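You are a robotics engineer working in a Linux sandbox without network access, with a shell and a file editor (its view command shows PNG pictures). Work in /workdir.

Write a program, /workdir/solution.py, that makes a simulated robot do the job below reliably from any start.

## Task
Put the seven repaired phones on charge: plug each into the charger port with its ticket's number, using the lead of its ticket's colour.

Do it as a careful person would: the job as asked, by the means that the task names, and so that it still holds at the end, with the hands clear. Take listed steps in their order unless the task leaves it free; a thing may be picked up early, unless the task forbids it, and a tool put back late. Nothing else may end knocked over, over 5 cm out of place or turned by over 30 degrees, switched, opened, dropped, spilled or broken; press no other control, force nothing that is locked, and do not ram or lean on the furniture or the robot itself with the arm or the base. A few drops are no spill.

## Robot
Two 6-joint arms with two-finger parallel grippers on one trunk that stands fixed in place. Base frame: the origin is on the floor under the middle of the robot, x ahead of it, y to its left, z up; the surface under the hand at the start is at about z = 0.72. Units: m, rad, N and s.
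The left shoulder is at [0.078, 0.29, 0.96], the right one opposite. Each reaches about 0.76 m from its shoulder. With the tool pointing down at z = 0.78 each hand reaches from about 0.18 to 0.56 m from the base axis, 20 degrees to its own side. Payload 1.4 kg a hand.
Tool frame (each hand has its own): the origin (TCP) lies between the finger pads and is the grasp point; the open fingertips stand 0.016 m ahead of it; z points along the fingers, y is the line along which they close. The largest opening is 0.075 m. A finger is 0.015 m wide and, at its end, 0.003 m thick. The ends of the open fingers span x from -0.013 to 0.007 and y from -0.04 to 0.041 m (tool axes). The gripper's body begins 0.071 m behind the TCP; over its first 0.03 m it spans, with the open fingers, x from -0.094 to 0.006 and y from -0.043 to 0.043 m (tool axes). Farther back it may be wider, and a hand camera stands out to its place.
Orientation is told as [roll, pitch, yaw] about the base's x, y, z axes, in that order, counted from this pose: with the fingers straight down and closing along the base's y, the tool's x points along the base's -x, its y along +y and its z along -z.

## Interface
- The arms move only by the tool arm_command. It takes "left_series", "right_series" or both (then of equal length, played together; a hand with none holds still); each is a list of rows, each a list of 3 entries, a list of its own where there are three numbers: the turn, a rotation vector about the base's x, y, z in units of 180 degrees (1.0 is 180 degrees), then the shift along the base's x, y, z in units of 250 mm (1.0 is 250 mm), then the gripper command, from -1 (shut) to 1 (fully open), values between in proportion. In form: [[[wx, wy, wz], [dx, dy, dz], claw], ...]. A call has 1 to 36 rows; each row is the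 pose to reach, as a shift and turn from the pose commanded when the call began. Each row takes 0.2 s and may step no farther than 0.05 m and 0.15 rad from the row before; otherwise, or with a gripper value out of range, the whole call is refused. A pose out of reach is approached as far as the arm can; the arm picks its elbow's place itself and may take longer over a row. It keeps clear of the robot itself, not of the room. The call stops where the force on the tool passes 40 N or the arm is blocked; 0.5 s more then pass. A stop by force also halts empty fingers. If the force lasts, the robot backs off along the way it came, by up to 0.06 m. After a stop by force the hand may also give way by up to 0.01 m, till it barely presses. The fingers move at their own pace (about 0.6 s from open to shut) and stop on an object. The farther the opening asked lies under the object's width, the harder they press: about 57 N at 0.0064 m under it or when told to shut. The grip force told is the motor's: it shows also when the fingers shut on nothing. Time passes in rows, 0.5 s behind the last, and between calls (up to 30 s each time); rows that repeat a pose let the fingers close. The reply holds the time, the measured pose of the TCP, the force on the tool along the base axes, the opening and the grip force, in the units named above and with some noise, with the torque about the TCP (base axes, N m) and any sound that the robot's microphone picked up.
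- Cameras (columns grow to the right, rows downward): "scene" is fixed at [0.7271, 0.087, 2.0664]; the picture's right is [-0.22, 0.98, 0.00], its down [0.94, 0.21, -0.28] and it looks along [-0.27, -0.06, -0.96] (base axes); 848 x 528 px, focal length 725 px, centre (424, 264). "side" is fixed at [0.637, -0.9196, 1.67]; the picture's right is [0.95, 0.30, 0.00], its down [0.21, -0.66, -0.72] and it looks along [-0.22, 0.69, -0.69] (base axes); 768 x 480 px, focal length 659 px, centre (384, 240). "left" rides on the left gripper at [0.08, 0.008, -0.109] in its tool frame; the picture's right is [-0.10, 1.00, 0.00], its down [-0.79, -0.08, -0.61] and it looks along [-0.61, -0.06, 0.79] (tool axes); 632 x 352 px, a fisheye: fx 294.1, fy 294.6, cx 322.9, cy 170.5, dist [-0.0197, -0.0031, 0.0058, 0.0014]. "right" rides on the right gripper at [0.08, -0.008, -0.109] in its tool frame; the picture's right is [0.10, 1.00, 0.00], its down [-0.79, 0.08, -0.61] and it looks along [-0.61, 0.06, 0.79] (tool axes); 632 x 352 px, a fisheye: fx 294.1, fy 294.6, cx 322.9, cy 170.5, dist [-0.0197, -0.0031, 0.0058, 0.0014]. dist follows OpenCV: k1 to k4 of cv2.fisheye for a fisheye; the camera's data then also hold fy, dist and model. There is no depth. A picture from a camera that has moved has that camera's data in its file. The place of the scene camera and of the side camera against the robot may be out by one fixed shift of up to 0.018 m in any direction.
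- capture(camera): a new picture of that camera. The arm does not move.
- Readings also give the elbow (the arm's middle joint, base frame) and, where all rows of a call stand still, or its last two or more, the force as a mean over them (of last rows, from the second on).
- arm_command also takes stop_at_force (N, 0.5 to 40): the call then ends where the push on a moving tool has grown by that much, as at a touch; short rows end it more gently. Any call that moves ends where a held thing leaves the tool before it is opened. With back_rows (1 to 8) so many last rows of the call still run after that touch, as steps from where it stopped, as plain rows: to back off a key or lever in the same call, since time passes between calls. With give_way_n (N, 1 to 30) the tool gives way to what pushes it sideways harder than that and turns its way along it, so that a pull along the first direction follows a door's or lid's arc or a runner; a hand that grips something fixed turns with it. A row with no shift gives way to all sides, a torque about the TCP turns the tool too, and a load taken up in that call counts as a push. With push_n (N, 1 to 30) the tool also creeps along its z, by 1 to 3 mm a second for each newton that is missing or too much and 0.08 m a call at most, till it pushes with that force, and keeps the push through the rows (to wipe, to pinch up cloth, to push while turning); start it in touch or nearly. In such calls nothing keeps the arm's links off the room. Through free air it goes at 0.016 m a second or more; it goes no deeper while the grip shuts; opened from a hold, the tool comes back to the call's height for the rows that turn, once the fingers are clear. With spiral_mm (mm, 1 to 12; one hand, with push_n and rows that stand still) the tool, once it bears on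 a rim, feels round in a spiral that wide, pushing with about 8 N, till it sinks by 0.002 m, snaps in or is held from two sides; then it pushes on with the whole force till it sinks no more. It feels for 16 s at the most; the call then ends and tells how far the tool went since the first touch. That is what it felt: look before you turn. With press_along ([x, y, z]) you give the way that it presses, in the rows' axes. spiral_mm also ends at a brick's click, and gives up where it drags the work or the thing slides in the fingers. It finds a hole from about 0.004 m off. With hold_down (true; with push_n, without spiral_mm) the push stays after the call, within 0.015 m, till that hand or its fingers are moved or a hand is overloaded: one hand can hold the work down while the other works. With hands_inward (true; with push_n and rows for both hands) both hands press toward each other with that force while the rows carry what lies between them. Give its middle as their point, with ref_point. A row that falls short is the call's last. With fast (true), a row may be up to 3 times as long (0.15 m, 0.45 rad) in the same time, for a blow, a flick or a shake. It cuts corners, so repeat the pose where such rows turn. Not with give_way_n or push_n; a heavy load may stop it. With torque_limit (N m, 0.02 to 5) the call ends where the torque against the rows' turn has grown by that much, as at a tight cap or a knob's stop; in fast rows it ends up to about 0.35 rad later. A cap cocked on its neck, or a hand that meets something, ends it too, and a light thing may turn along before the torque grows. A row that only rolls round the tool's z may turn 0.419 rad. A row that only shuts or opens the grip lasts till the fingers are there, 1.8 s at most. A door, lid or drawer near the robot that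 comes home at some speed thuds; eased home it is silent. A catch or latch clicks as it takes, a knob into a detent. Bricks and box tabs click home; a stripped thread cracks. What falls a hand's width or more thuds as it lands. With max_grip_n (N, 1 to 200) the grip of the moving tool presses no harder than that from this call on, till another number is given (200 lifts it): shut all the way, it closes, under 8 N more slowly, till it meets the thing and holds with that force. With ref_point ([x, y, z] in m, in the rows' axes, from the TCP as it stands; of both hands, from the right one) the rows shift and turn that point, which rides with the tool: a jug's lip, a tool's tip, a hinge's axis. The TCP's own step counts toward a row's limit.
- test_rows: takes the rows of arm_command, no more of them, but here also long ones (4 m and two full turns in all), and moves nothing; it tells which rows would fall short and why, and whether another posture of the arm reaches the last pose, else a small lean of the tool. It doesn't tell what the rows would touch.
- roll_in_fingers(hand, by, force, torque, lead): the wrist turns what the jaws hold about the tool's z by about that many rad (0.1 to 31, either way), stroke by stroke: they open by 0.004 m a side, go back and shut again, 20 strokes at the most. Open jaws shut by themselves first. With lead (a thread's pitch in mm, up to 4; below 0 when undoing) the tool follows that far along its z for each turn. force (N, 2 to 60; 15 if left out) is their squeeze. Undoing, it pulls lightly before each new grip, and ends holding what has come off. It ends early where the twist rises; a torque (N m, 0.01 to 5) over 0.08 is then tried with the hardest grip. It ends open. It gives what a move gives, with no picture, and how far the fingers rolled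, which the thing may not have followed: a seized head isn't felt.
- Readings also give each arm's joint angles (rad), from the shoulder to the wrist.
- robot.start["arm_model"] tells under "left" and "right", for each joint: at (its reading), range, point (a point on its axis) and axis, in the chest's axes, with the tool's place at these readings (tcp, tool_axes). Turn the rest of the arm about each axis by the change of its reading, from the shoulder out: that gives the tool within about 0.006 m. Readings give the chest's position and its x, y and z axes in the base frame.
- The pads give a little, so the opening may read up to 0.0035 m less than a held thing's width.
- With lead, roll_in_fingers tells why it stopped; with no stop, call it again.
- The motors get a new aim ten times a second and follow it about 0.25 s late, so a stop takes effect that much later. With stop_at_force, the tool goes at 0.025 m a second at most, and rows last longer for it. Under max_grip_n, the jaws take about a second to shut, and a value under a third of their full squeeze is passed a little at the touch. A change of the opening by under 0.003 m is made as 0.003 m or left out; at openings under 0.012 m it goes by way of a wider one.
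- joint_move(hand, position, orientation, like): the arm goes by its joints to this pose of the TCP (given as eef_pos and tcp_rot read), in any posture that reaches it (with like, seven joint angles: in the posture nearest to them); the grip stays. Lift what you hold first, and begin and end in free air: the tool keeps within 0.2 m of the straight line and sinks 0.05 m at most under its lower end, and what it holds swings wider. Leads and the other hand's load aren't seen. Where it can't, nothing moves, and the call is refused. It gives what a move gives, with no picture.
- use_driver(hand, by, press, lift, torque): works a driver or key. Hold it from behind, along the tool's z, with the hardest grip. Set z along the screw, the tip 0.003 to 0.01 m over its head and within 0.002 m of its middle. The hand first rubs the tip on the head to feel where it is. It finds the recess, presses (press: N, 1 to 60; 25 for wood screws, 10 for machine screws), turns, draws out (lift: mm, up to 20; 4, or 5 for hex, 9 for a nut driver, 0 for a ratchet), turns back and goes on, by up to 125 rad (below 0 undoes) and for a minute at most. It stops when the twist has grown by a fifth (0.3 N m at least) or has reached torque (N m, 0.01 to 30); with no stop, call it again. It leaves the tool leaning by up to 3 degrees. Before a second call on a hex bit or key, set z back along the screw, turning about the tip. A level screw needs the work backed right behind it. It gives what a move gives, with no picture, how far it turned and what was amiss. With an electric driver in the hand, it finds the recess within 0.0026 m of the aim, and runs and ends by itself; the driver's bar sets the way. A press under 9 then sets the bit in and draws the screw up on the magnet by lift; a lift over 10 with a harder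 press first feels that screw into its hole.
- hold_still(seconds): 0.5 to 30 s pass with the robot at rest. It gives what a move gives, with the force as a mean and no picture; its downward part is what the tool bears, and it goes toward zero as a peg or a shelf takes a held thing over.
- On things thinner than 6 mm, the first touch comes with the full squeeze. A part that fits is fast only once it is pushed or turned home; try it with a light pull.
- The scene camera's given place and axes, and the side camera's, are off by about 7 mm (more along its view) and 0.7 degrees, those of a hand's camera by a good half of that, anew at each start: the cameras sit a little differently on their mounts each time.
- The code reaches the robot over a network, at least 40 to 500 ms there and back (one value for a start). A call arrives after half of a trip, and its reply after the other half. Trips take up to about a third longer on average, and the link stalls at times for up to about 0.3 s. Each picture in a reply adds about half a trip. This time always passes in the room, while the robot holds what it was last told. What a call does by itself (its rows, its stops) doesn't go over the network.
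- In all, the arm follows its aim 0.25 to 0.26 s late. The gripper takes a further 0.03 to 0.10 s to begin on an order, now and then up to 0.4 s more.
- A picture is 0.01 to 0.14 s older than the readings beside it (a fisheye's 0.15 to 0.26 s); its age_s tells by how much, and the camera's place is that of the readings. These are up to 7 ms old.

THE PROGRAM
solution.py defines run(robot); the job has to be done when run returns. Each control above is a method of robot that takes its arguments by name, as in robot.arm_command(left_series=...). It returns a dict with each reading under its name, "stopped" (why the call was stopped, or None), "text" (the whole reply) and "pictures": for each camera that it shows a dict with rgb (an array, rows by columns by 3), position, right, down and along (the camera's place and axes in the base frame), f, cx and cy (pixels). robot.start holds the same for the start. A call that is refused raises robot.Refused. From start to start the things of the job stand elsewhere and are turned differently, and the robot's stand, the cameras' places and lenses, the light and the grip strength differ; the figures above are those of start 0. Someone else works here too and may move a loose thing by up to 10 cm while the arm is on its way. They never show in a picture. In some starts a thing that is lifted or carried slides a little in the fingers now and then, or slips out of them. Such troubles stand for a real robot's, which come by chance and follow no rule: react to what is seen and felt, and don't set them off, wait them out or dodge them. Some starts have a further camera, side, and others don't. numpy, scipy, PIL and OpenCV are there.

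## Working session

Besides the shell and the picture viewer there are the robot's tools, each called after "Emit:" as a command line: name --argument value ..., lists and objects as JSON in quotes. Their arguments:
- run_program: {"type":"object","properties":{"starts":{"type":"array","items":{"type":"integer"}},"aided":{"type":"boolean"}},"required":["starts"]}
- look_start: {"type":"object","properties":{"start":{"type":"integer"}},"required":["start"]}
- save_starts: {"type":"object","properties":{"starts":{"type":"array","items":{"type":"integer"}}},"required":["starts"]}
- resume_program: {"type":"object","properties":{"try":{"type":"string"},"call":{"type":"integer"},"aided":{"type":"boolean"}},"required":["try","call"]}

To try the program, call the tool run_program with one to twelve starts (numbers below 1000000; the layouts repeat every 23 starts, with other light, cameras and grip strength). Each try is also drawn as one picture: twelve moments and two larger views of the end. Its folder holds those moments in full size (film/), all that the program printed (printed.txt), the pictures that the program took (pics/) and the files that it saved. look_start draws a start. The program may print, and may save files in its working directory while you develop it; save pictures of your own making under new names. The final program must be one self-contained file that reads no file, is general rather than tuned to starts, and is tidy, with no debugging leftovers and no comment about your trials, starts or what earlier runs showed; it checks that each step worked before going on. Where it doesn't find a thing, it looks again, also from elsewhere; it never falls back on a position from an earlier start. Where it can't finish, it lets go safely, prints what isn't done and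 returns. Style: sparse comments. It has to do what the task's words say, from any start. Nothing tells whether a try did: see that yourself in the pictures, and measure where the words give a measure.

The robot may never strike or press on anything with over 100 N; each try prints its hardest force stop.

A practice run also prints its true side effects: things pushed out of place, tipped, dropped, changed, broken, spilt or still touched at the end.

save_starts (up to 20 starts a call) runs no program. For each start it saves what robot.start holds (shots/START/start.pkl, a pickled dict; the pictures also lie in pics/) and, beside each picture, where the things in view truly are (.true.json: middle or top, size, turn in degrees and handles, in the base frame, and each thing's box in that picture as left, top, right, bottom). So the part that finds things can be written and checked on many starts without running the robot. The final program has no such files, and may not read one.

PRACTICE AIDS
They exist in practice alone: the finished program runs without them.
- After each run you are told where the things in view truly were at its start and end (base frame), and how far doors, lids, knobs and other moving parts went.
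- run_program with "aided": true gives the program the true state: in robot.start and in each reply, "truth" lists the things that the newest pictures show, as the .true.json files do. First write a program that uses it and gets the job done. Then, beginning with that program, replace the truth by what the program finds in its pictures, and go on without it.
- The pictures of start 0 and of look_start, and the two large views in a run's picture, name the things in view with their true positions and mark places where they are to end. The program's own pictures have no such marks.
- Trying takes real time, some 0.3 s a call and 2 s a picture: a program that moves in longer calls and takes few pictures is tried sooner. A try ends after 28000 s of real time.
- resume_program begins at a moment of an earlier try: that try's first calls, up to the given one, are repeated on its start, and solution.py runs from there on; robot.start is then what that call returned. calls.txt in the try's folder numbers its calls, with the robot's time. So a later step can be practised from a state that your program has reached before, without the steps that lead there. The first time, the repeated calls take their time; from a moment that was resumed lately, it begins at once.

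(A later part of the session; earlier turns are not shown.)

```bash
cd /workdir && for s in 131 132 134 135 136 137 139 141 142 143 144 146; do cat runs/036_start$s/printed.txt | grep -v real; python3 dev/sm.py runs/036_start$s 2>/dev/null | cut -c1-1000; done; echo; for r in runs/035_* runs/036_*; do echo -n "$r: "; grep ' seat ' $r/notes.txt | tail -14 | awk '{print $3,$4}' | sort -u | wc -l; done
```

```text
# runs/036_start131 | 26 Y@-14 nr[25].+ | 49 P@-40 nr>-8,-42 | 68 O@-30 nr[23].+ | 94 B@7 nl>-8,5 | 117 R@34 nl[37].+ | 138 G@42 nl[30].+ | 162 W@26 nl[28].+ | 186 B@-22 nr[47c][-58c][19].+ | 216 P@6 nr>-8,3 | 236 P@18 nl[24].+ | 258 Y wr.+ | 276 P wr wl.+ | 296 B wr.+ | 314 W wl.+ | 332 O wr.+ | 350 R wl.+ | 369 G wl.+ END 398
# runs/036_start132 | 26 P@-40 nr>-8,-42 | 45 O@-30 nr[21].+ DRAG-G | 90 B@3 nl>-6,1 | 114 R@34 nl[19].+ | 137 G@42 nl[20].+ | 161 W@26 nl[24].+ | 188 Y@-14 nr[22].+ | 209 B@-22 nr[44].+ | 230 P@6 nr>-8,3 | 250 P@18 nl[16].+ | 272 Y wr.+ | 290 P wr.+ | 308 B wr.+ | 325 W wl.+ | 343 O wr.+ | 361 R wl.+ | 379 G wl.+ END 410
# runs/036_start134 | 26 P@-40 nr>-8,-42 | 45 O@-32 nr>-8,-34 | 69 B@4 nl>-8,2 | 90 R@34 nl[30].+ | 111 G@42 nl[32].+ | 132 W@26 nl[23].+ | 159 Y@-14 nr[24]!SLID>-8,-18 | 205 P@14 nr>-8,11 | 227 O@-30 nr[19].+ | 248 P@18 nl[17].+ | 272 Y@-14 nrS[25].+ | 297 B@-22 nr[37]!SLID>-8,-25 | 342 B@-22 nrS[19].+ | 366 Y wr.+ | 383 P wl.+ | 401 B wr.+ | 419 W wl.+ | 438 O wr.+ | 456 R wl.+ | 475 G wl.+ END 504
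# runs/036_start135 | 26 P@-40 nr>-8,-42 | 45 O@-30 nr[42].+ | 71 B@6 nl>-8,4 DRAG-G | 113 G@42 nl!WAY | 120 G@42 wlX>-8,45 | 143 R@24 nl>-8,22 | 164 G@42 nl[67c][-30].+ | 189 R@34 nl[19].+ | 210 W@26 nl[18].+ | 233 Y@-14 nr[23].+ | 255 B@-22 nr[38].+ | 276 P@6 nr>-8,3 | 296 P@18 nl[16].+ | 318 Y wl.+ | 335 P wl>-8,19 | 351 P wl.+ | 368 B wr.+ | 386 W wl.+ | 404 O wr.+ | 422 R wl.+ | 442 G wl.+ END 471
# runs/036_start136 | 26 P@-40 nr>-8,-42 | 47 O@-30 nr[21].+ | 73 Y@-14 nr[18].+ | 95 R@34 nl[25].+ | 117 G@42 nl[23].+ | 144 B@16 nl>-8,14 | 163 B@-22 nr[23].+ | 187 W@26 nl[26].+ | 209 P@5 nr>-8,2 | 230 P@18 nl[15][27].+ | 256 Y wr.+ | 274 P wr wrt9.+ | 293 B wr.+ | 310 W wl.+ | 329 O wr.+ | 347 R wl.+ | 366 G wl.+ END 395
# runs/036_start137(STOP21  row 3 (row 3) | 26 P@-40 nr>-8,-42 | 45 O@-30 nr[27].+ | 71 B@5 nl>-8,3 DRAG-R(STOP108  row 3 (row 3) | 113 G@42 nl[25].+ | 141 R@34 nl[20].+ | 162 W@26 nl[21].+ | 186 Y@-14 nrt19[28].+ | 207 B@-22 nr[44][11][18].+ | 236 P@18 nr[24].+ | 258 Y wr.+ | 275 P wr.+ | 292 B wr.+ | 309 W wl.+ | 327 O wr.+ | 345 R wl.+ | 363 G wl.+ END 394
# runs/036_start139 | 26 O@-40 nr>-8,-42 DRAG-G | 69 B@0 nl>-6,-2 | 93 R@34 nlL0t-19>-8,32 | 113 R@34 nl[28].+ | 134 G@42 nl[35].+ | 155 W@26 nl[18]...+ | 184 P@-11 nrt9>-8,-13 | 206 P@18 nl[27].+ | 234 Y@-14 nr[19]!SLID>-8,-19 | 280 O@-30 nr[15].+ | 301 Y@-14 nrSSS[23].+ | 327 B@-22 nr[42].+ | 348 Y wl.+ | 366 P wl.+ | 383 B wr.+ | 401 W wl.+ | 419 O wr.+ | 437 R wl.+ | 455 G wl.+ END 484
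# runs/036_start141 | 26 Y@-14 nrt-9[45c]!LANE>-6,-16 | 73 P@-40 nr>-8,-42 | 92 O@-30 nr[24].+ | 118 B@7 nl>-10,3 DRAG-G | 160 R@34 nlt-19[31].+ | 182 G@42 nl[62c][-14].+ | 210 W@26 nlt-28[35].+ | 237 Y@17m nr>-8,15 | 257 B@-22 nrX(unseen)[13]!SLID>-8,-17 | 306 P@0 nr>-8,-2 | 326 B@-22 nrXSSS(unseen)(unseen)!its other end does not come down beside it>-6,-24 | 378 B@-22 wr>-8,-19 | 397 B@-22 nrS[61c][-20].+ | 425 Y@-14 nr[45].+ | 446 P@18 nl[31].+ | 468 Y wr.+ | 486 P wr.+ | 503 B wr.+ | 520 W wl.+ | 538 O wr.+ | 556 R wl(STOP563  the force on the tool passed ).+ | 574 G wl.+ END 603
# runs/036_start142 | 26 P@-40 nr>-8,-43 | 45 O@-30 nr[18].+ | 69 B@3 nr>-8,1 | 94 R@34 nl[31].+ | 115 G@42 nl[24].+ | 139 W@19 nr>-8,17 DRAG-Y | 182 Y@-14 nr[23].+ | 205 W@26 nl[16].+ | 227 B@-22 nr[46][9][23].+ | 257 P@18 nr[28].+ | 279 Y wr.+ | 296 P wr.+ | 313 B wr.+ | 330 W wr wl.+ | 352 O wr.+ | 370 R wl.+ | 389 G wl.+ END 420
# runs/036_start143 | 26 Y@-40 nr>-8,-42 DRAG-P | 69 O@-30 nrt9(unseen)[20].+ | 97 B@5 nl>-8,3 | 116 R@34 nl[21].+ | 137 G@42 nl[30].+ | 160 W@26 nl[23].+ | 187 P@-13 nrX!WAY | 194 P@-13 wr>-8,-11 | 213 P@18 nl[53c][-24].+ | 239 B@-22 nr[44].+ | 261 Y@-14 nr[39].+ | 282 Y wl.+ | 300 P wl.+ | 317 B wr.+ | 335 W wl.+ | 353 O wr wr.+ | 373 R wl.+ | 391 G wl.+ END 420
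# runs/036_start144 | 26 P@-40 nr>-8,-42 | 45 O@-30 nr[21].+ | 68 W@5 nr>-8,2 DRAG-Y | 111 Y@-14 nr[56c][-20].+ | 138 B@28 nl>-13,24 DRAG-R | 181 B@-6 nr>-8,-8 | 205 R@34 nlX!WAY | 211 B@-22 nr[33][10][17].+ | 243 R@34 wlX>-8,36 | 266 R@34 nl[20].+ | 287 G@42 nl[26].+ | 311 W@26 nr>-8,24 | 330 W@26 nl[19].+ | 352 P@18 nr[25].+ | 375 Y wr.+ | 392 P wr.+ | 409 B wr.+ | 426 W wr.+ | 443 O wr.+ | 460 R wl>-6,16 | 478 R wr.+ | 496 G wl>-7,15 | 514 G wr wr.+ END 545
# runs/036_start146 | 26 W@-40 nr>-8,-42 | 47 Y@-14 nr[18].+ | 70 B@-5 nl>-8,-7 | 92 R@34 nl[24].+ | 113 G@42 nl[25].+ | 136 B@-22 nr[34].+ | 158 W@-5 nr>-8,-7 | 177 W@26 nl[26].+ | 199 P@-5 nr>-8,-7 | 219 O@-30 nr[40].+ | 240 P@18 nl[32].+ | 262 Y wr.+ | 280 P wl.+ | 300 B wr.+ | 318 W wl.+ | 336 O wr>-8,-28 | 353 O wr.+ | 370 R wl.+ | 388 G wl.+ END 419

runs/035_start121: 14
runs/035_start124: 14
runs/035_start125: 14
runs/035_start126: 14
runs/035_start127: 14
runs/035_start128: 14
runs/035_start129: 14
runs/035_start130: 14
runs/035_start133: 14
runs/035_start138: 14
runs/035_start140: 14
runs/035_start145: 14
runs/036_start131: 14
runs/036_start132: 14
runs/036_start134: 14
runs/036_start135: 14
runs/036_start136: 14
runs/036_start137: 14
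runs/036_start139: 14
runs/036_start141: 14
runs/036_start142: 14
runs/036_start143: 14
runs/036_start144: 14
runs/036_start146: 14
```

```bash
cd /workdir && awk '$1>=556 && $1<=575' runs/036_start141/notes.txt | cut -c1-260; echo; awk '$1>=335 && $1<=420' runs/036_start143/notes.txt | grep -v look | cut -c1-200 | sed -n '1,22p;70,100p'; ls runs/036_start141 runs/036_start141/pics | head -20
```

```text
556 #### turn red None 0 {}
556 == pick red wide left 25 False True 0
559 look left 128 0.8533 [-2.83 -0.48  3.37  1.04 -1.03  0.2 ]
559 plug red wide [-90.2 354.3]mm -2.167 0.01464 0.9993 1
561 look left 103 0.8803 [-3.05 -2.48  3.8   2.76 -1.93  0.5 ]
561 close 0.02206 0.08322 1 0 crossed 0
561 clutter [-4.2 -2.4]
562 down [-1.18  2.59  4.89 -3.06 -0.13 -0.07] F 8.5 sag (np.float64(1.4), np.float64(-0.0))
563 STOP left stopped in row 3 (left hand): the force on the tool passed its limit at 40 N (the readings are from after the stop); the commanded pose is now the mea []
563 width 15.1
564 look left 88 0.8713 [-1.94 -0.91  1.76  2.79 -1.25  0.22]
564 held -0.09468 -0.6695 [ 5.1 -0.2  0. ]mm 0.007262 0.8526 1.804
567 look left 197 0.8074 [ 5.27 -1.89 -3.27  0.13  0.53 -0.78]
567 hold 0.0147 [-0.2  0.  -0.3]mm 0.01781 0.7931 [-0.2  0.  -0.3]mm pitch 0.02257 0.01008
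567 port [1.5 0.2 0. ]mm 0.8985
568 near [-2.7 -0.7  1.2]mm
569 touch [3.3 0.1 0.6]mm
570 try [3.3 0.  1.1]mm [7.4 0.2 0.5]mm [ 0.   0.5 -1.2]mm
571 heard: snap
571 push 15 [12.   0.3  0.5]mm
574 #### turn green None 0 {}
574 == pick green wide left 25 False True 0

335 #### turn white None 0 {}
335 == pick white wide left 25 False True 0
338 plug white wide [-107.9  265.9]mm -9.465 0.04352 1 1
340 close 0.0568 0.09049 1 0 crossed 0
340 clutter [-4.2 -2.4]
341 down [ 1.5   0.11 -0.07  0.11 -0.29 -0.03] F 4.8 sag (np.float64(1.2), np.float64(-2.7))
342 width 15.5
343 held 0.4281 5.987 [-1.1  0.2  0. ]mm 0.03274 0.8886 0.2146
346 hold 0.0149 [-0.2  0.  -0.4]mm 0.03868 0.8076 [-0.7  0.  -1.1]mm pitch 3.005 0.03555
346 port [1.  0.4 0. ]mm 0.9167
347 near [-5.3 -0.1  0.3]mm
348 touch [ 4.5 -0.1  1.7]mm
349 try [4.  0.  1.5]mm [7.7 0.4 1.6]mm [ 0.   0.1 -0.9]mm
350 heard: snap
350 push 15 [12.  -0.1  1.3]mm
353 #### turn orange None 0 {}
353 == pick orange wide right 25 False True 0
356 plug orange wide [ -62.3 -278.9]mm 21.93 0.01422 1 1
356 == pick orange wide right 25 False True 0
358 plug orange wide [ -62.6 -278.9]mm 21.93 0.01357 1 1
360 close 0.0101 0.06656 0.9922 0 crossed 0
360 clutter [-4.2 -2.4]
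416 seat red wide [0.4 0.  0. ]mm 0.02099 0.9983
416 seat white wide [-0.6  0.   0. ]mm 0.192 0.4591
416 seat green wide [0.9 0.  0. ]mm 0.02561 1
418 seat purple narrow [2. 0. 0.]mm 0.02979 0.9867
418 seat white narrow [1.9 0.  0. ]mm 0.01284 0.5874
420 seat red narrow [1.3 0.  0. ]mm 0.02433 0.992
420 seat green narrow [2. 0. 0.]mm 0.01591 0.9794
runs/036_start141:
calls.txt
film
film.png
notes.pkl
notes.txt
pics
printed.txt
solution.py

runs/036_start141/pics:
000_left.json
000_left.png
000_right.json
000_right.png
000_scene.json
000_scene.png
000_side.json
000_side.png
002_left.json
```

```bash
cd /workdir && for x in "134 159 206" "134 297 366" "139 234 326" "141 257 306"; do set -- $x; echo "== $1"; awk -v a=$2 -v b=$3 '$1>=a && $1<=b' runs/036_start$1/notes.txt | grep -E 'held|hold|width|TROUBLE|stroked|above|light|down|close|heard' | cut -c1-200; done
```

```text
== 134
164 close 0.01724 0.1155 0.9984 0 crossed 0
165 down [-1.29  1.48 -0.86 -0.31  1.38 -0.48] F 2.6 sag (np.float64(0.7), np.float64(0.4))
166 width 11.1
167 held -0.1809 6.296 [-0.2  0.   0. ]mm 0.02151 0.8194 2.549
174 hold 0.0108 [ 0.1 -0.   0.2]mm 0.01278 0.7705 [ 0.7 -0.   1. ]mm pitch -11.08 0.02426
174 !! TROUBLE yellow - it slid in the fingers
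== 134
301 close 0.0149 0.1253 0.9964 0 crossed 0
302 down [ 5.68 -5.28 -4.32  1.87  1.19 -0.31] F 3.2 sag (np.float64(0.7), np.float64(-0.7))
303 width 11.1
304 held -0.2821 6.697 [0. 0. 0.]mm 0.03426 0.8125 -0.4984
311 hold 0.0108 [ 0.3 -0.   0.5]mm 0.01857 0.7581 [ 0.8 -0.   1.2]mm pitch -10.15 0.0303
311 !! TROUBLE blue - it slid in the fingers
346 close 0.01332 0.1198 0.9995 0 crossed 0
348 above [-2.17 -1.37 -0.52 -0.05 -0.2  -0.62]
349 light 11.4
350 stroked [ 1.53  0.94 -0.89  0.11 -1.31 -0.55] 11.7 [-1.2  0.6  3.3]
351 width 11.1
352 held -0.7685 0.7306 [0.9 0.1 0. ]mm 0.01065 0.8134 1.35
359 hold 0.0108 [ 0. -0.  0.]mm 0.007813 0.7856 [ 0. -0.  0.]mm pitch -1.427 0.006244
363 heard: snap
== 139
239 close 0.01567 0.1226 0.9958 0 crossed 0
240 down [ 2.2  -2.85  0.02 -0.3   0.34  0.64] F 5.9 sag (np.float64(0.8), np.float64(-0.7))
241 width 11.1
242 held 0.6323 7.209 [-1.8  0.4  0. ]mm 0.04233 0.8178 1.563
249 hold 0.0108 [ 0.4 -0.   0.6]mm 0.03212 0.7277 [ 1.2 -0.   2. ]mm pitch -16.98 0.05176
249 !! TROUBLE yellow - it slid in the fingers
284 close 0.0151 0.1116 1 0 crossed 0
285 down [-2.   -1.54 -5.91 -1.85 -2.3   1.41] F 5 sag (np.float64(-0.4), np.float64(1.2))
286 width 11.1
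287 held 1.219 2.745 [0.3 0.1 0. ]mm 0.02405 0.8088 3.668
294 hold 0.0108 [ 0.2 -0.   0.3]mm 0.01085 0.7639 [ 0.2 -0.   0.3]mm pitch -3.138 0.01186
298 heard: snap
305 close 0.01884 0.1217 1 0 crossed 0
307 above [-3.39 -4.62  0.5  -0.54 -0.64 -0.32]
308 light 11.7
309 stroked [ 1.15  0.38  1.63 -0.25 -0.36  1.17] 11.7 [-1.6 -0.1  3.3]
310 stroked [ 1.16  0.39  1.65 -0.14 -0.45  1.07] 11.7 [-1.5 -1.6  3.7]
311 stroked [ 1.14  0.37  1.62 -0.14 -0.36  1.07] 11.7 [-1.1 -1.3  5.7]
312 width 11.1
313 held 1.212 0.5168 [-1.2 -0.   0. ]mm 0.02687 0.7989 3.54
320 hold 0.0108 [ 0.1 -0.   0.2]mm 0.01289 0.7572 [ 0.1 -0.   0.2]mm pitch -0.653 0.01076
324 heard: snap
== 141
261 close 0.1182 0.2423 0.9939 23.51 crossed 34.02
262 down [ 5.94  4.15 -0.09  0.36 -0.06  1.76] F 3.4 sag (np.float64(1.1), np.float64(-3.9))
263 width 10.9
264 held 1.44 6.219 [ 1.1 -2.8  0. ]mm 0.07344 0.7991 0.6687
275 hold 0.0107 [-0.1  0.  -0.2]mm 0.1385 0.7121 [ 1.1 -0.   1.7]mm pitch -42.81 0.1551
275 !! TROUBLE blue - it slid in the fingers
```

Emit:
run_program --starts '[1012,1013,1014,1015,1016,1017,1018,1019,1020,1021,1022,1023]'

```text
start 1012: the program ran to its end; ended at 1526 s after 635 calls; force stops 0; side effects: none; picture: runs/037_start1012/film.png
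truly, at the start (base frame, m): green lead middle [0.288, 0.076, 0.723]; wide green plug middle [0.422, 0.114, 0.724], turned -84.0 degrees; narrow green plug middle [0.404, 0.071, 0.723], turned -79.0 degrees; red lead middle [0.22, 0.374, 0.722]; wide red plug middle [0.358, 0.35, 0.724], turned -112.0 degrees; narrow red plug middle [0.318, 0.309, 0.724], turned -98.0 degrees; white lead middle [0.3, -0.048, 0.723]; wide white plug middle [0.419, -0.081, 0.724], turned -115.0 degrees; narrow white plug middle [0.407, -0.126, 0.723], turned -119.0 degrees; purple lead middle [0.265, -0.359, 0.722]; wide purple plug middle [0.383, -0.308, 0.724], turned -77.0 degrees; narrow purple plug middle [0.394, -0.355, 0.723], turned -77.0 degrees; yellow lead middle [0.309, -0.175, 0.722]; wide yellow plug middle [0.438, -0.183, 0.724], turned -104.0 degrees; narrow yellow plug middle [0.426, -0.229, 0.723], turned -104.0 degrees; blue lead middle [0.286, 0.268, 0.723]
truly, at the end (base frame, m): green lead middle [0.38, 0.181, 0.736]; wide green plug middle [0.479, 0.021, 0.753], turned 90.0 degrees; narrow green plug middle [0.479, 0.34, 0.746], turned 90.0 degrees; red lead middle [0.394, 0.109, 0.75]; wide red plug middle [0.479, -0.035, 0.753], turned -90.0 degrees; narrow red plug middle [0.479, 0.258, 0.746], turned -90.0 degrees; white lead middle [0.371, 0.155, 0.73]; wide white plug middle [0.482, 0.206, 0.733], turned 139.0 degrees; narrow white plug middle [0.479, 0.176, 0.746], turned 90.0 degrees; purple lead middle [0.379, 0.0, 0.735]; wide purple plug middle [0.478, -0.09, 0.753], turned -91.0 degrees; narrow purple plug middle [0.479, 0.094, 0.746], turned -90.0 degrees; yellow lead middle [0.355, -0.146, 0.732]; wide yellow plug middle [0.478, -0.063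, 0.753], turned -90.0 degrees; narrow yellow plug middle [0.479, -0.22, 0.746], turned -90.0 degrees; blue lead middle [0.355, -0.224, 0.734]
Not done: the wide plug of the white lead is not in its port.
real 2153 s

start 1013: the program ran to its end; ended at 1100 s after 435 calls; force stops 0; side effects: none; picture: runs/037_start1013/film.png
truly, at the start (base frame, m): green lead middle [0.2, 0.175, 0.722]; wide green plug middle [0.321, 0.22, 0.724], turned -80.0 degrees; narrow green plug middle [0.327, 0.178, 0.724], turned -74.0 degrees; red lead middle [0.153, 0.412, 0.721]; wide red plug middle [0.277, 0.448, 0.724], turned -84.0 degrees; narrow red plug middle [0.281, 0.4, 0.723], turned -84.0 degrees; white lead middle [0.224, -0.042, 0.722]; wide white plug middle [0.351, -0.021, 0.724], turned -91.0 degrees; narrow white plug middle [0.35, -0.069, 0.723], turned -91.0 degrees; purple lead middle [0.186, -0.318, 0.722]; wide purple plug middle [0.284, -0.235, 0.724], turned -61.0 degrees; narrow purple plug middle [0.308, -0.277, 0.723], turned -61.0 degrees; yellow lead middle [0.242, -0.166, 0.722]; wide yellow plug middle [0.371, -0.168, 0.724], turned -102.0 degrees; narrow yellow plug middle [0.361, -0.215, 0.723], turned -102.0 degrees; blue lead middle [0.256, 0.3, 0.722]
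truly, at the end (base frame, m): green lead middle [0.343, 0.281, 0.746]; wide green plug middle [0.429, 0.121, 0.753], turned -90.0 degrees; narrow green plug middle [0.429, 0.44, 0.746], turned -90.0 degrees; red lead middle [0.346, 0.211, 0.747]; wide red plug middle [0.428, 0.065, 0.753], turned -90.0 degrees; narrow red plug middle [0.429, 0.358, 0.746], turned -90.0 degrees; white lead middle [0.329, 0.186, 0.734]; wide white plug middle [0.428, 0.093, 0.753], turned -90.0 degrees; narrow white plug middle [0.428, 0.277, 0.746], turned -90.0 degrees; purple lead middle [0.329, 0.101, 0.735]; wide purple plug middle [0.428, 0.009, 0.753], turned -90.0 degrees; narrow purple plug middle [0.429, 0.194, 0.746], turned -90.0 degrees; yellow lead middle [0.305, -0.045, 0.732]; wide yellow plug middle [0.428, 0.037, 0.753], turned -90.0 degrees; narrow yellow plug middle [0.429, -0.12, 0.746], turned -90.0 degrees; blue lead middle [0.305, -0.129, 0.733]
real 1584 s

start 1014: the program ran to its end; ended at 1302 s after 494 calls; force stops 0; side effects: none; picture: runs/037_start1014/film.png
truly, at the start (base frame, m): green lead middle [0.339, 0.097, 0.723]; wide green plug middle [0.447, 0.168, 0.724], turned -68.0 degrees; narrow green plug middle [0.465, 0.123, 0.723], turned -67.0 degrees; red lead middle [0.317, 0.309, 0.722]; wide red plug middle [0.421, 0.385, 0.724], turned -65.0 degrees; narrow red plug middle [0.442, 0.342, 0.723], turned -66.0 degrees; white lead middle [0.352, -0.051, 0.723]; wide white plug middle [0.472, -0.067, 0.724], turned -110.0 degrees; narrow white plug middle [0.472, -0.116, 0.723], turned -111.0 degrees; purple lead middle [0.373, -0.338, 0.722]; wide purple plug middle [0.49, -0.284, 0.724], turned -76.0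 degrees; narrow purple plug middle [0.502, -0.331, 0.723], turned -76.0 degrees; yellow lead middle [0.368, -0.213, 0.722]; wide yellow plug middle [0.488, -0.166, 0.724], turned -79.0 degrees; narrow yellow plug middle [0.497, -0.214, 0.723], turned -80.0 degrees; blue lead middle [0.323, 0.277, 0.723]
truly, at the end (base frame, m): green lead middle [0.447, 0.229, 0.747]; wide green plug middle [0.529, 0.071, 0.753], turned -90.0 degrees; narrow green plug middle [0.529, 0.39, 0.746], turned -90.0 degrees; red lead middle [0.442, 0.158, 0.749]; wide red plug middle [0.528, 0.015, 0.753], turned -90.0 degrees; narrow red plug middle [0.529, 0.308, 0.746], turned -90.0 degrees; white lead middle [0.407, 0.132, 0.734]; wide white plug middle [0.528, 0.043, 0.753], turned 90.0 degrees; narrow white plug middle [0.529, 0.226, 0.746], turned 90.0 degrees; purple lead middle [0.429, 0.05, 0.735]; wide purple plug middle [0.528, -0.041, 0.753], turned -90.0 degrees; narrow purple plug middle [0.529, 0.144, 0.746], turned -90.0 degrees; yellow lead middle [0.406, -0.096, 0.732]; wide yellow plug middle [0.528, -0.013, 0.753], turned -90.0 degrees; narrow yellow plug middle [0.529, -0.17, 0.746], turned -90.0 degrees; blue lead middle [0.406, -0.179, 0.733]
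real 1826 s

start 1015: the program ran to its end; ended at 991 s after 418 calls; force stops 0; side effects: none; picture: runs/037_start1015/film.png
truly, at the start (base frame, m): green lead middle [0.246, 0.122, 0.724]; wide green plug middle [0.379, 0.13, 0.724], turned -88.0 degrees; narrow green plug middle [0.365, 0.086, 0.723], turned -98.0 degrees; red lead middle [0.196, 0.37, 0.722]; wide red plug middle [0.323, 0.343, 0.724], turned -113.0 degrees; narrow red plug middle [0.304, 0.299, 0.723], turned -113.0 degrees; white lead middle [0.211, -0.098, 0.723]; wide white plug middle [0.343, -0.079, 0.724], turned -90.0 degrees; narrow white plug middle [0.332, -0.125, 0.723], turned -96.0 degrees; purple lead middle [0.263, -0.416, 0.722]; wide purple plug middle [0.385, -0.373, 0.724], turned -81.0 degrees; narrow purple plug middle [0.392, -0.421, 0.723], turned -81.0 degrees; yellow lead middle [0.21, -0.186, 0.723]; wide yellow plug middle [0.337, -0.19, 0.724], turned -100.0 degrees; narrow yellow plug middle [0.329, -0.237, 0.723], turned -100.0 degrees; blue lead middle [0.256, 0.146, 0.723]
truly, at the end (base frame, m): green lead middle [0.344, 0.18, 0.746]; wide green plug middle [0.429, 0.021, 0.753], turned -90.0 degrees; narrow green plug middle [0.429, 0.34, 0.746], turned -90.0 degrees; red lead middle [0.345, 0.11, 0.748]; wide red plug middle [0.429, -0.035, 0.753], turned -90.0 degrees; narrow red plug middle [0.428, 0.258, 0.746], turned -90.0 degrees; white lead middle [0.329, 0.086, 0.734]; wide white plug middle [0.429, -0.007, 0.753], turned -90.0 degrees; narrow white plug middle [0.429, 0.176, 0.746], turned -90.0 degrees; purple lead middle [0.329, 0.0, 0.735]; wide purple plug middle [0.428, -0.091, 0.753], turned -90.0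 degrees; narrow purple plug middle [0.429, 0.094, 0.746], turned -90.0 degrees; yellow lead middle [0.306, -0.146, 0.732]; wide yellow plug middle [0.428, -0.063, 0.753], turned -90.0 degrees; narrow yellow plug middle [0.429, -0.22, 0.746], turned -90.0 degrees; blue lead middle [0.306, -0.23, 0.732]
real 1495 s

start 1016: the program ran to its end; ended at 1319 s after 450 calls; force stops 0; side effects: none; picture: runs/037_start1016/film.png
truly, at the start (base frame, m): green lead middle [0.277, 0.012, 0.722]; wide green plug middle [0.395, 0.063, 0.724], turned -78.0 degrees; narrow green plug middle [0.406, 0.016, 0.723], turned -78.0 degrees; red lead middle [0.326, 0.251, 0.722]; wide red plug middle [0.424, 0.335, 0.724], turned -60.0 degrees; narrow red plug middle [0.448, 0.293, 0.723], turned -60.0 degrees; white lead middle [0.269, -0.229, 0.723]; wide white plug middle [0.395, -0.17, 0.724], turned -76.0 degrees; narrow white plug middle [0.388, -0.228, 0.724], turned -71.0 degrees; purple lead middle [0.291, -0.456, 0.722]; wide purple plug middle [0.415, -0.421, 0.724], turned -85.0 degrees; narrow purple plug middle [0.42, -0.468, 0.723], turned -85.0 degrees; yellow lead middle [0.315, -0.306, 0.723]; wide yellow plug middle [0.436, -0.266, 0.724], turned -80.0 degrees; narrow yellow plug middle [0.445, -0.314, 0.723], turned -83.0 degrees; blue lead middle [0.287, 0.127, 0.722]
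truly, at the end (base frame, m): green lead middle [0.393, 0.131, 0.746]; wide green plug middle [0.477, -0.029, 0.752], turned -90.0 degrees; narrow green plug middle [0.479, 0.29, 0.746], turned -90.0 degrees; red lead middle [0.396, 0.061, 0.747]; wide red plug middle [0.478, -0.085, 0.753], turned -90.0 degrees; narrow red plug middle [0.479, 0.208, 0.746], turned -90.0 degrees; white lead middle [0.379, 0.036, 0.733]; wide white plug middle [0.478, -0.056, 0.753], turned -92.0 degrees; narrow white plug middle [0.479, 0.126, 0.746], turned -90.0 degrees; purple lead middle [0.379, -0.05, 0.735]; wide purple plug middle [0.478, -0.141, 0.753], turned -90.0 degrees; narrow purple plug middle [0.479, 0.044, 0.746], turned -90.0 degrees; yellow lead middle [0.355, -0.196, 0.732]; wide yellow plug middle [0.478, -0.113, 0.753], turned -90.0 degrees; narrow yellow plug middle [0.479, -0.27, 0.746], turned -90.0 degrees; blue lead middle [0.356, -0.28, 0.733]
real 1803 s

start 1017: the program ran to its end; ended at 1273 s after 455 calls; force stops 0; side effects: none; picture: runs/037_start1017/film.png
truly, at the start (base frame, m): green lead middle [0.233, 0.157, 0.722]; wide green plug middle [0.354, 0.2, 0.724], turned -81.0 degrees; narrow green plug middle [0.362, 0.153, 0.723], turned -81.0 degrees; red lead middle [0.233, 0.454, 0.722]; wide red plug middle [0.361, 0.446, 0.724], turned -104.0 degrees; narrow red plug middle [0.35, 0.4, 0.723], turned -104.0 degrees; white lead middle [0.278, -0.059, 0.722]; wide white plug middle [0.387, 0.011, 0.724], turned -68.0 degrees; narrow white plug middle [0.405, -0.033, 0.723], turned -68.0 degrees; purple lead middle [0.294, -0.245, 0.723]; wide purple plug middle [0.416, -0.207, 0.724], turned -84.0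 degrees; narrow purple plug middle [0.424, -0.255, 0.723], turned -84.0 degrees; yellow lead middle [0.274, -0.161, 0.723]; wide yellow plug middle [0.394, -0.098, 0.724], turned -72.0 degrees; narrow yellow plug middle [0.397, -0.149, 0.723], turned -73.0 degrees; blue lead middle [0.31, 0.309, 0.722]
truly, at the end (base frame, m): green lead middle [0.393, 0.28, 0.746]; wide green plug middle [0.479, 0.121, 0.753], turned -90.0 degrees; narrow green plug middle [0.478, 0.439, 0.746], turned -90.0 degrees; red lead middle [0.396, 0.21, 0.747]; wide red plug middle [0.479, 0.065, 0.753], turned -90.0 degrees; narrow red plug middle [0.479, 0.358, 0.746], turned -90.0 degrees; white lead middle [0.379, 0.186, 0.734]; wide white plug middle [0.478, 0.093, 0.753], turned -91.0 degrees; narrow white plug middle [0.479, 0.276, 0.746], turned -90.0 degrees; purple lead middle [0.379, 0.099, 0.735]; wide purple plug middle [0.478, 0.009, 0.753], turned -90.0 degrees; narrow purple plug middle [0.479, 0.194, 0.746], turned -90.0 degrees; yellow lead middle [0.375, -0.041, 0.733]; wide yellow plug middle [0.478, 0.037, 0.753], turned 90.0 degrees; narrow yellow plug middle [0.479, -0.12, 0.746], turned 90.0 degrees; blue lead middle [0.356, -0.129, 0.732]
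real 1694 s

start 1018: the program ran to its end; ended at 1344 s after 545 calls; force stops 0; side effects: none; picture: runs/037_start1018/film.png
truly, at the start (base frame, m): green lead middle [0.331, -0.053, 0.722]; wide green plug middle [0.438, 0.018, 0.724], turned -65.0 degrees; narrow green plug middle [0.454, -0.019, 0.723], turned -73.0 degrees; red lead middle [0.351, 0.241, 0.723]; wide red plug middle [0.475, 0.271, 0.724], turned -89.0 degrees; narrow red plug middle [0.481, 0.222, 0.724], turned -90.0 degrees; white lead middle [0.3, -0.245, 0.723]; wide white plug middle [0.427, -0.206, 0.724], turned -81.0 degrees; narrow white plug middle [0.424, -0.25, 0.723], turned -84.0 degrees; purple lead middle [0.336, -0.487, 0.722]; wide purple plug middle [0.45, -0.425, 0.724], turned -72.0 degrees; narrow purple plug middle [0.464, -0.471, 0.723], turned -72.0 degrees; yellow lead middle [0.359, -0.317, 0.723]; wide yellow plug middle [0.488, -0.322, 0.724], turned -104.0 degrees; narrow yellow plug middle [0.478, -0.369, 0.723], turned -104.0 degrees; blue lead middle [0.38, 0.216, 0.724]
truly, at the end (base frame, m): green lead middle [0.44, 0.083, 0.744]; wide green plug middle [0.529, -0.079, 0.753], turned -90.0 degrees; narrow green plug middle [0.529, 0.24, 0.746], turned -90.0 degrees; red lead middle [0.437, 0.012, 0.748]; wide red plug middle [0.529, -0.135, 0.753], turned -90.0 degrees; narrow red plug middle [0.529, 0.158, 0.746], turned -90.0 degrees; white lead middle [0.43, -0.014, 0.733]; wide white plug middle [0.528, -0.107, 0.753], turned -90.0 degrees; narrow white plug middle [0.529, 0.076, 0.746], turned -90.0 degrees; purple lead middle [0.432, -0.1, 0.733]; wide purple plug middle [0.528, -0.191, 0.753], turned -90.0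 degrees; narrow purple plug middle [0.529, -0.006, 0.745], turned -90.0 degrees; yellow lead middle [0.423, -0.239, 0.733]; wide yellow plug middle [0.528, -0.163, 0.753], turned 90.0 degrees; narrow yellow plug middle [0.529, -0.32, 0.746], turned 90.0 degrees; blue lead middle [0.406, -0.331, 0.732]
real 1884 s

start 1019: the program ran to its end; ended at 1232 s after 493 calls; force stops 0; side effects: none; picture: runs/037_start1019/film.png
truly, at the start (base frame, m): green lead middle [0.36, 0.05, 0.722]; wide green plug middle [0.482, 0.093, 0.724], turned -82.0 degrees; narrow green plug middle [0.49, 0.045, 0.723], turned -82.0 degrees; red lead middle [0.358, 0.295, 0.722]; wide red plug middle [0.485, 0.277, 0.724], turned -109.0 degrees; narrow red plug middle [0.47, 0.232, 0.723], turned -109.0 degrees; white lead middle [0.376, -0.251, 0.724]; wide white plug middle [0.473, -0.166, 0.724], turned -57.0 degrees; narrow white plug middle [0.498, -0.207, 0.723], turned -58.0 degrees; purple lead middle [0.369, -0.386, 0.724]; wide purple plug middle [0.485, -0.434, 0.724], turned -123.0 degrees; narrow purple plug middle [0.464, -0.478, 0.723], turned -121.0 degrees; yellow lead middle [0.344, -0.365, 0.724]; wide yellow plug middle [0.458, -0.309, 0.724], turned -78.0 degrees; narrow yellow plug middle [0.475, -0.354, 0.724], turned -77.0 degrees; blue lead middle [0.294, 0.13, 0.722]
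truly, at the end (base frame, m): green lead middle [0.447, 0.129, 0.747]; wide green plug middle [0.529, -0.029, 0.753], turned -90.0 degrees; narrow green plug middle [0.529, 0.29, 0.746], turned -90.0 degrees; red lead middle [0.432, 0.064, 0.747]; wide red plug middle [0.529, -0.085, 0.753], turned -90.0 degrees; narrow red plug middle [0.529, 0.208, 0.746], turned -90.0 degrees; white lead middle [0.407, 0.033, 0.734]; wide white plug middle [0.529, -0.057, 0.753], turned 90.0 degrees; narrow white plug middle [0.529, 0.126, 0.746], turned 90.0 degrees; purple lead middle [0.429, -0.052, 0.735]; wide purple plug middle [0.528, -0.141, 0.753], turned -90.0 degrees; narrow purple plug middle [0.529, 0.044, 0.746], turned -90.0 degrees; yellow lead middle [0.405, -0.196, 0.732]; wide yellow plug middle [0.528, -0.113, 0.753], turned -90.0 degrees; narrow yellow plug middle [0.529, -0.27, 0.746], turned -90.0 degrees; blue lead middle [0.405, -0.279, 0.733]
real 1741 s

start 1020: the program ran to its end; ended at 1059 s after 404 calls; force stops 0; side effects: none; picture: runs/037_start1020/film.png
truly, at the start (base frame, m): green lead middle [0.288, 0.057, 0.723]; wide green plug middle [0.383, 0.138, 0.724], turned -69.0 degrees; narrow green plug middle [0.414, 0.097, 0.724], turned -60.0 degrees; red lead middle [0.279, 0.42, 0.722]; wide red plug middle [0.406, 0.397, 0.724], turned -111.0 degrees; narrow red plug middle [0.389, 0.352, 0.723], turned -111.0 degrees; white lead middle [0.344, -0.088, 0.722]; wide white plug middle [0.469, -0.059, 0.724], turned -88.0 degrees; narrow white plug middle [0.471, -0.107, 0.723], turned -88.0 degrees; purple lead middle [0.336, -0.37, 0.722]; wide purple plug middle [0.446, -0.302, 0.724], turned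 -69.0 degrees; narrow purple plug middle [0.463, -0.347, 0.723], turned -69.0 degrees; yellow lead middle [0.348, -0.236, 0.722]; wide yellow plug middle [0.449, -0.156, 0.724], turned -62.0 degrees; narrow yellow plug middle [0.471, -0.198, 0.723], turned -62.0 degrees; blue lead middle [0.331, 0.278, 0.722]
truly, at the end (base frame, m): green lead middle [0.443, 0.23, 0.746]; wide green plug middle [0.529, 0.071, 0.753], turned -90.0 degrees; narrow green plug middle [0.528, 0.39, 0.746], turned -90.0 degrees; red lead middle [0.446, 0.16, 0.748]; wide red plug middle [0.529, 0.015, 0.753], turned -90.0 degrees; narrow red plug middle [0.529, 0.308, 0.746], turned -90.0 degrees; white lead middle [0.429, 0.136, 0.734]; wide white plug middle [0.529, 0.043, 0.753], turned -90.0 degrees; narrow white plug middle [0.528, 0.227, 0.746], turned -90.0 degrees; purple lead middle [0.429, 0.05, 0.735]; wide purple plug middle [0.528, -0.041, 0.753], turned -90.0 degrees; narrow purple plug middle [0.529, 0.144, 0.746], turned -90.0 degrees; yellow lead middle [0.406, -0.096, 0.732]; wide yellow plug middle [0.528, -0.013, 0.753], turned -90.0 degrees; narrow yellow plug middle [0.529, -0.17, 0.746], turned -90.0 degrees; blue lead middle [0.406, -0.18, 0.733]
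real 1510 s

start 1021: the program ran to its end; ended at 1711 s after 649 calls; force stops 0; side effects: none; picture: runs/037_start1021/film.png
truly, at the start (base frame, m): green lead middle [0.234, 0.104, 0.723]; wide green plug middle [0.342, 0.154, 0.725], turned -90.0 degrees; narrow green plug middle [0.371, 0.108, 0.724], turned -76.0 degrees; red lead middle [0.185, 0.407, 0.722]; wide red plug middle [0.314, 0.407, 0.724], turned -101.0 degrees; narrow red plug middle [0.305, 0.359, 0.723], turned -101.0 degrees; white lead middle [0.255, -0.158, 0.722]; wide white plug middle [0.361, -0.085, 0.724], turned -67.0 degrees; narrow white plug middle [0.38, -0.129, 0.723], turned -67.0 degrees; purple lead middle [0.253, -0.28, 0.723]; wide purple plug middle [0.379, -0.251, 0.724], turned -86.0 degrees; narrow purple plug middle [0.38, -0.299, 0.723], turned -90.0 degrees; yellow lead middle [0.239, -0.227, 0.724]; wide yellow plug middle [0.364, -0.174, 0.724], turned -72.0 degrees; narrow yellow plug middle [0.361, -0.222, 0.723], turned -81.0 degrees; blue lead middle [0.24, 0.183, 0.723]
truly, at the end (base frame, m): green lead middle [0.343, 0.23, 0.746]; wide green plug middle [0.429, 0.071, 0.753], turned -90.0 degrees; narrow green plug middle [0.429, 0.39, 0.746], turned -90.0 degrees; red lead middle [0.346, 0.16, 0.748]; wide red plug middle [0.429, 0.015, 0.753], turned -90.0 degrees; narrow red plug middle [0.429, 0.308, 0.746], turned -90.0 degrees; white lead middle [0.329, 0.135, 0.734]; wide white plug middle [0.428, 0.043, 0.753], turned -90.0 degrees; narrow white plug middle [0.429, 0.226, 0.746], turned -90.0 degrees; purple lead middle [0.329, 0.049, 0.735]; wide purple plug middle [0.428, -0.041, 0.753], turned -90.0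 degrees; narrow purple plug middle [0.429, 0.144, 0.746], turned -90.0 degrees; yellow lead middle [0.306, -0.096, 0.732]; wide yellow plug middle [0.428, -0.013, 0.753], turned -90.0 degrees; narrow yellow plug middle [0.429, -0.17, 0.746], turned -90.0 degrees; blue lead middle [0.307, -0.188, 0.732]
real 2269 s

start 1022: the program ran to its end; ended at 1312 s after 468 calls; force stops 0; side effects: none; picture: runs/037_start1022/film.png
truly, at the start (base frame, m): green lead middle [0.302, 0.093, 0.722]; wide green plug middle [0.425, 0.134, 0.724], turned -82.0 degrees; narrow green plug middle [0.431, 0.087, 0.723], turned -82.0 degrees; red lead middle [0.303, 0.311, 0.723]; wide red plug middle [0.41, 0.381, 0.724], turned -62.0 degrees; narrow red plug middle [0.43, 0.337, 0.723], turned -71.0 degrees; white lead middle [0.283, -0.123, 0.723]; wide white plug middle [0.402, -0.076, 0.725], turned -79.0 degrees; narrow white plug middle [0.413, -0.122, 0.723], turned -80.0 degrees; purple lead middle [0.323, -0.291, 0.722]; wide purple plug middle [0.452, -0.299, 0.724], turned -104.0 degrees; narrow purple plug middle [0.441, -0.346, 0.723], turned -104.0 degrees; yellow lead middle [0.273, -0.158, 0.723]; wide yellow plug middle [0.403, -0.177, 0.724], turned -100.0 degrees; narrow yellow plug middle [0.383, -0.219, 0.723], turned -108.0 degrees; blue lead middle [0.285, 0.229, 0.722]
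truly, at the end (base frame, m): green lead middle [0.397, 0.229, 0.747]; wide green plug middle [0.479, 0.071, 0.753], turned -90.0 degrees; narrow green plug middle [0.479, 0.39, 0.746], turned -90.0 degrees; red lead middle [0.392, 0.158, 0.749]; wide red plug middle [0.479, 0.015, 0.753], turned -90.0 degrees; narrow red plug middle [0.479, 0.308, 0.746], turned -90.0 degrees; white lead middle [0.358, 0.131, 0.733]; wide white plug middle [0.479, 0.043, 0.753], turned 90.0 degrees; narrow white plug middle [0.479, 0.226, 0.746], turned 90.0 degrees; purple lead middle [0.379, 0.05, 0.734]; wide purple plug middle [0.478, -0.041, 0.753], turned -90.0 degrees; narrow purple plug middle [0.479, 0.144, 0.746], turned -90.0 degrees; yellow lead middle [0.356, -0.097, 0.732]; wide yellow plug middle [0.478, -0.013, 0.753], turned -90.0 degrees; narrow yellow plug middle [0.479, -0.17, 0.746], turned -90.0 degrees; blue lead middle [0.356, -0.18, 0.733]
real 1708 s

start 1023: the program ran to its end; ended at 1005 s after 410 calls; force stops 0; side effects: none; picture: runs/037_start1023/film.png
truly, at the start (base frame, m): green lead middle [0.333, 0.106, 0.724]; wide green plug middle [0.459, 0.097, 0.724], turned -107.0 degrees; narrow green plug middle [0.451, 0.048, 0.723], turned -105.0 degrees; red lead middle [0.307, 0.245, 0.722]; wide red plug middle [0.406, 0.328, 0.724], turned -60.0 degrees; narrow red plug middle [0.43, 0.286, 0.723], turned -60.0 degrees; white lead middle [0.368, -0.052, 0.723]; wide white plug middle [0.495, -0.097, 0.724], turned -120.0 degrees; narrow white plug middle [0.461, -0.133, 0.724], turned -118.0 degrees; purple lead middle [0.33, -0.365, 0.722]; wide purple plug middle [0.459, -0.369, 0.724], turned -102.0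 degrees; narrow purple plug middle [0.449, -0.416, 0.723], turned -102.0 degrees; yellow lead middle [0.349, -0.199, 0.722]; wide yellow plug middle [0.477, -0.209, 0.724], turned -105.0 degrees; narrow yellow plug middle [0.465, -0.256, 0.723], turned -106.0 degrees; blue lead middle [0.292, 0.124, 0.723]
truly, at the end (base frame, m): green lead middle [0.442, 0.179, 0.746]; wide green plug middle [0.528, 0.021, 0.752], turned -90.0 degrees; narrow green plug middle [0.529, 0.34, 0.746], turned -90.0 degrees; red lead middle [0.446, 0.11, 0.748]; wide red plug middle [0.529, -0.035, 0.753], turned -90.0 degrees; narrow red plug middle [0.529, 0.258, 0.746], turned -90.0 degrees; white lead middle [0.43, 0.087, 0.734]; wide white plug middle [0.529, -0.007, 0.753], turned -90.0 degrees; narrow white plug middle [0.529, 0.176, 0.746], turned -90.0 degrees; purple lead middle [0.429, 0.0, 0.735]; wide purple plug middle [0.528, -0.091, 0.753], turned -91.0 degrees; narrow purple plug middle [0.529, 0.094, 0.746], turned -90.0 degrees; yellow lead middle [0.406, -0.146, 0.732]; wide yellow plug middle [0.528, -0.063, 0.753], turned -90.0 degrees; narrow yellow plug middle [0.529, -0.22, 0.746], turned -90.0 degrees; blue lead middle [0.406, -0.23, 0.732]
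real 1457 s
```

```bash
cd /workdir && python3 dev/sm.py runs/037_start1012 | cut -c1-2500; python3 dev/sm.py runs/037_start1021 | cut -c1-1500; cat dev/raw.py dev/top.py | head -60
```

```text
# runs/037_start1012 | 26 O@-40m nrX!WAY | 32 O@-40m wr>-8,-38 DRAG-W | 78 B@17 nl>-8,15 DRAG-R | 123 R@34 nl[19].+ | 145 G@42 nr nrX nrt28 nrX!WAY | 166 G@42 wrX!WAY | 172 W@26m nlX[-45][-66][-46][-66].+ DRAG-G | 231 G@42 nr>-8,2 DRAG-O | 274 G@42 nl[57c][-26].+ | 302 P@4 nr>-8,2 DRAG-O | 346 O@-30m nr[70c][-24].+ | 371 Y@-14 nr[23].+ | 392 B@-22 nr[27].+ | 415 P@18 nl[11][50][12][19].+ | 449 Y wr.+ | 467 P wr.+(STOP485  the arm was blocked; the comm) | 488 B wr.+ | 505 W!REACH | 508 W!REACH | 510 W!no bare stretch of its cable was found | 514 W!REACH | 516 W!REACH | 518 W!no bare stretch of its cable was found | 522 W!REACH | 524 W!REACH | 526 W!no bare stretch of its cable was found | 530 W!REACH | 532 W!REACH | 534 W!no bare stretch of its cable was found | 538 W!REACH | 540 W!REACH | 542 W!no bare stretch of its cable was found | 546 W!REACH | 548 W!REACH | 550 W!no bare stretch of its cable was found | 554 W!REACH | 556 W!REACH | 558 W!no bare stretch of its cable was found | 562 W!REACH | 564 W!REACH | 566 O wr.+ | 584 R wl.+ | 603 G wl.+ END 634
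# runs/037_start1021 | 26 O@-40 nr>-8,-42 DRAG-G | 69 R@34 nlt-28[26].+ | 91 G@42 nl[5][37](astray)(astray)!NOGO>-8,39 | 147 G@42 nlSSS[23].+ | 174 W@26 nl nlt-9 nlt-9[33][41c][0][40].+ | 218 P@-9 nr>-8,-11 DRAG-Y | 261 Y@-24 nr>-8,-26(STOP281  row 7 (row 7)(STOP283  row 2 (row 2) | 284 B@-17!REACH | 286 B@-17 wlX!WAY | 293 B@-17 296:CABLE-Bn>-8,-2 | 331 Y@2 nr>-6,0 | 350 O@-30 nr[21]..+ | 373 B@-22m nl>-8,9 DRAG-Y | 418 B@-22 nr[15](unseen)[25].+ | 449 P@18 nlX[29].+ | 475 Y@-14 nr[40].+ | 496 Y wr.+ | 513 P wr.+ | 530 B wr.+ | 547 W wl>-8,28 | 564 W wl.+ | 581 O wr..+ | 601 R wl.+ | 619 G wl.+ END 648
# raw.py out cols scale run calls... : whole looks, turned so that the rack is on top
import sys
exec(open('/workdir/dev/vn.py').read().split("if __name__")[0])
ims=[]
for a in sys.argv[4:]:
    if a.startswith('runs'): V=views_of(a); continue
    c=min(V,key=lambda k:abs(k-int(a))); im=cv2.resize(V[c]['rgb'][290::-1,-40:40:-1,::-1].copy(),None,fx=float(sys.argv[3]),fy=float(sys.argv[3]),interpolation=cv2.INTER_AREA)
    cv2.putText(im,str(c),(3,14),0,.5,(0,255,255),1); ims.append(im)
cv2.imwrite(sys.argv[1],tile(ims,int(sys.argv[2])))
# top.py out cols y0 y1 run calls.. : looks warped to the table plane
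import sys
exec(open('/workdir/dev/vn.py').read().split("if __name__")[0])
def warp(r,y0,y1,cell=0.0007,x0=0.0,x1=-0.36):
    x,y=np.meshgrid(np.arange(x0,x1,-cell),np.arange(y1,y0,-cell),indexing='ij')
    uv=r['lens'].project(r['pose'],np.dstack([x,y,0*x+.002])).astype(np.float32)
    return cv2.remap(r['rgb'][...,::-1].copy(),uv[...,0],uv[...,1],cv2.INTER_CUBIC)
if __name__=='__main__':
    ims=[]; y0,y1=float(sys.argv[3]),float(sys.argv[4])
    for a in sys.argv[5:]:
        if a.startswith('runs'): V=views_of(a); n=a[-2:]; continue
        c=min(V,key=lambda k:abs(k-int(a))); im=warp(V[c],y0,y1); cv2.putText(im,'%s:%d'%(n,c),(3,14),0,.5,(0,255,255),1); ims.append(im)
    cv2.imwrite(sys.argv[1],tile(ims,int(sys.argv[2])))
```

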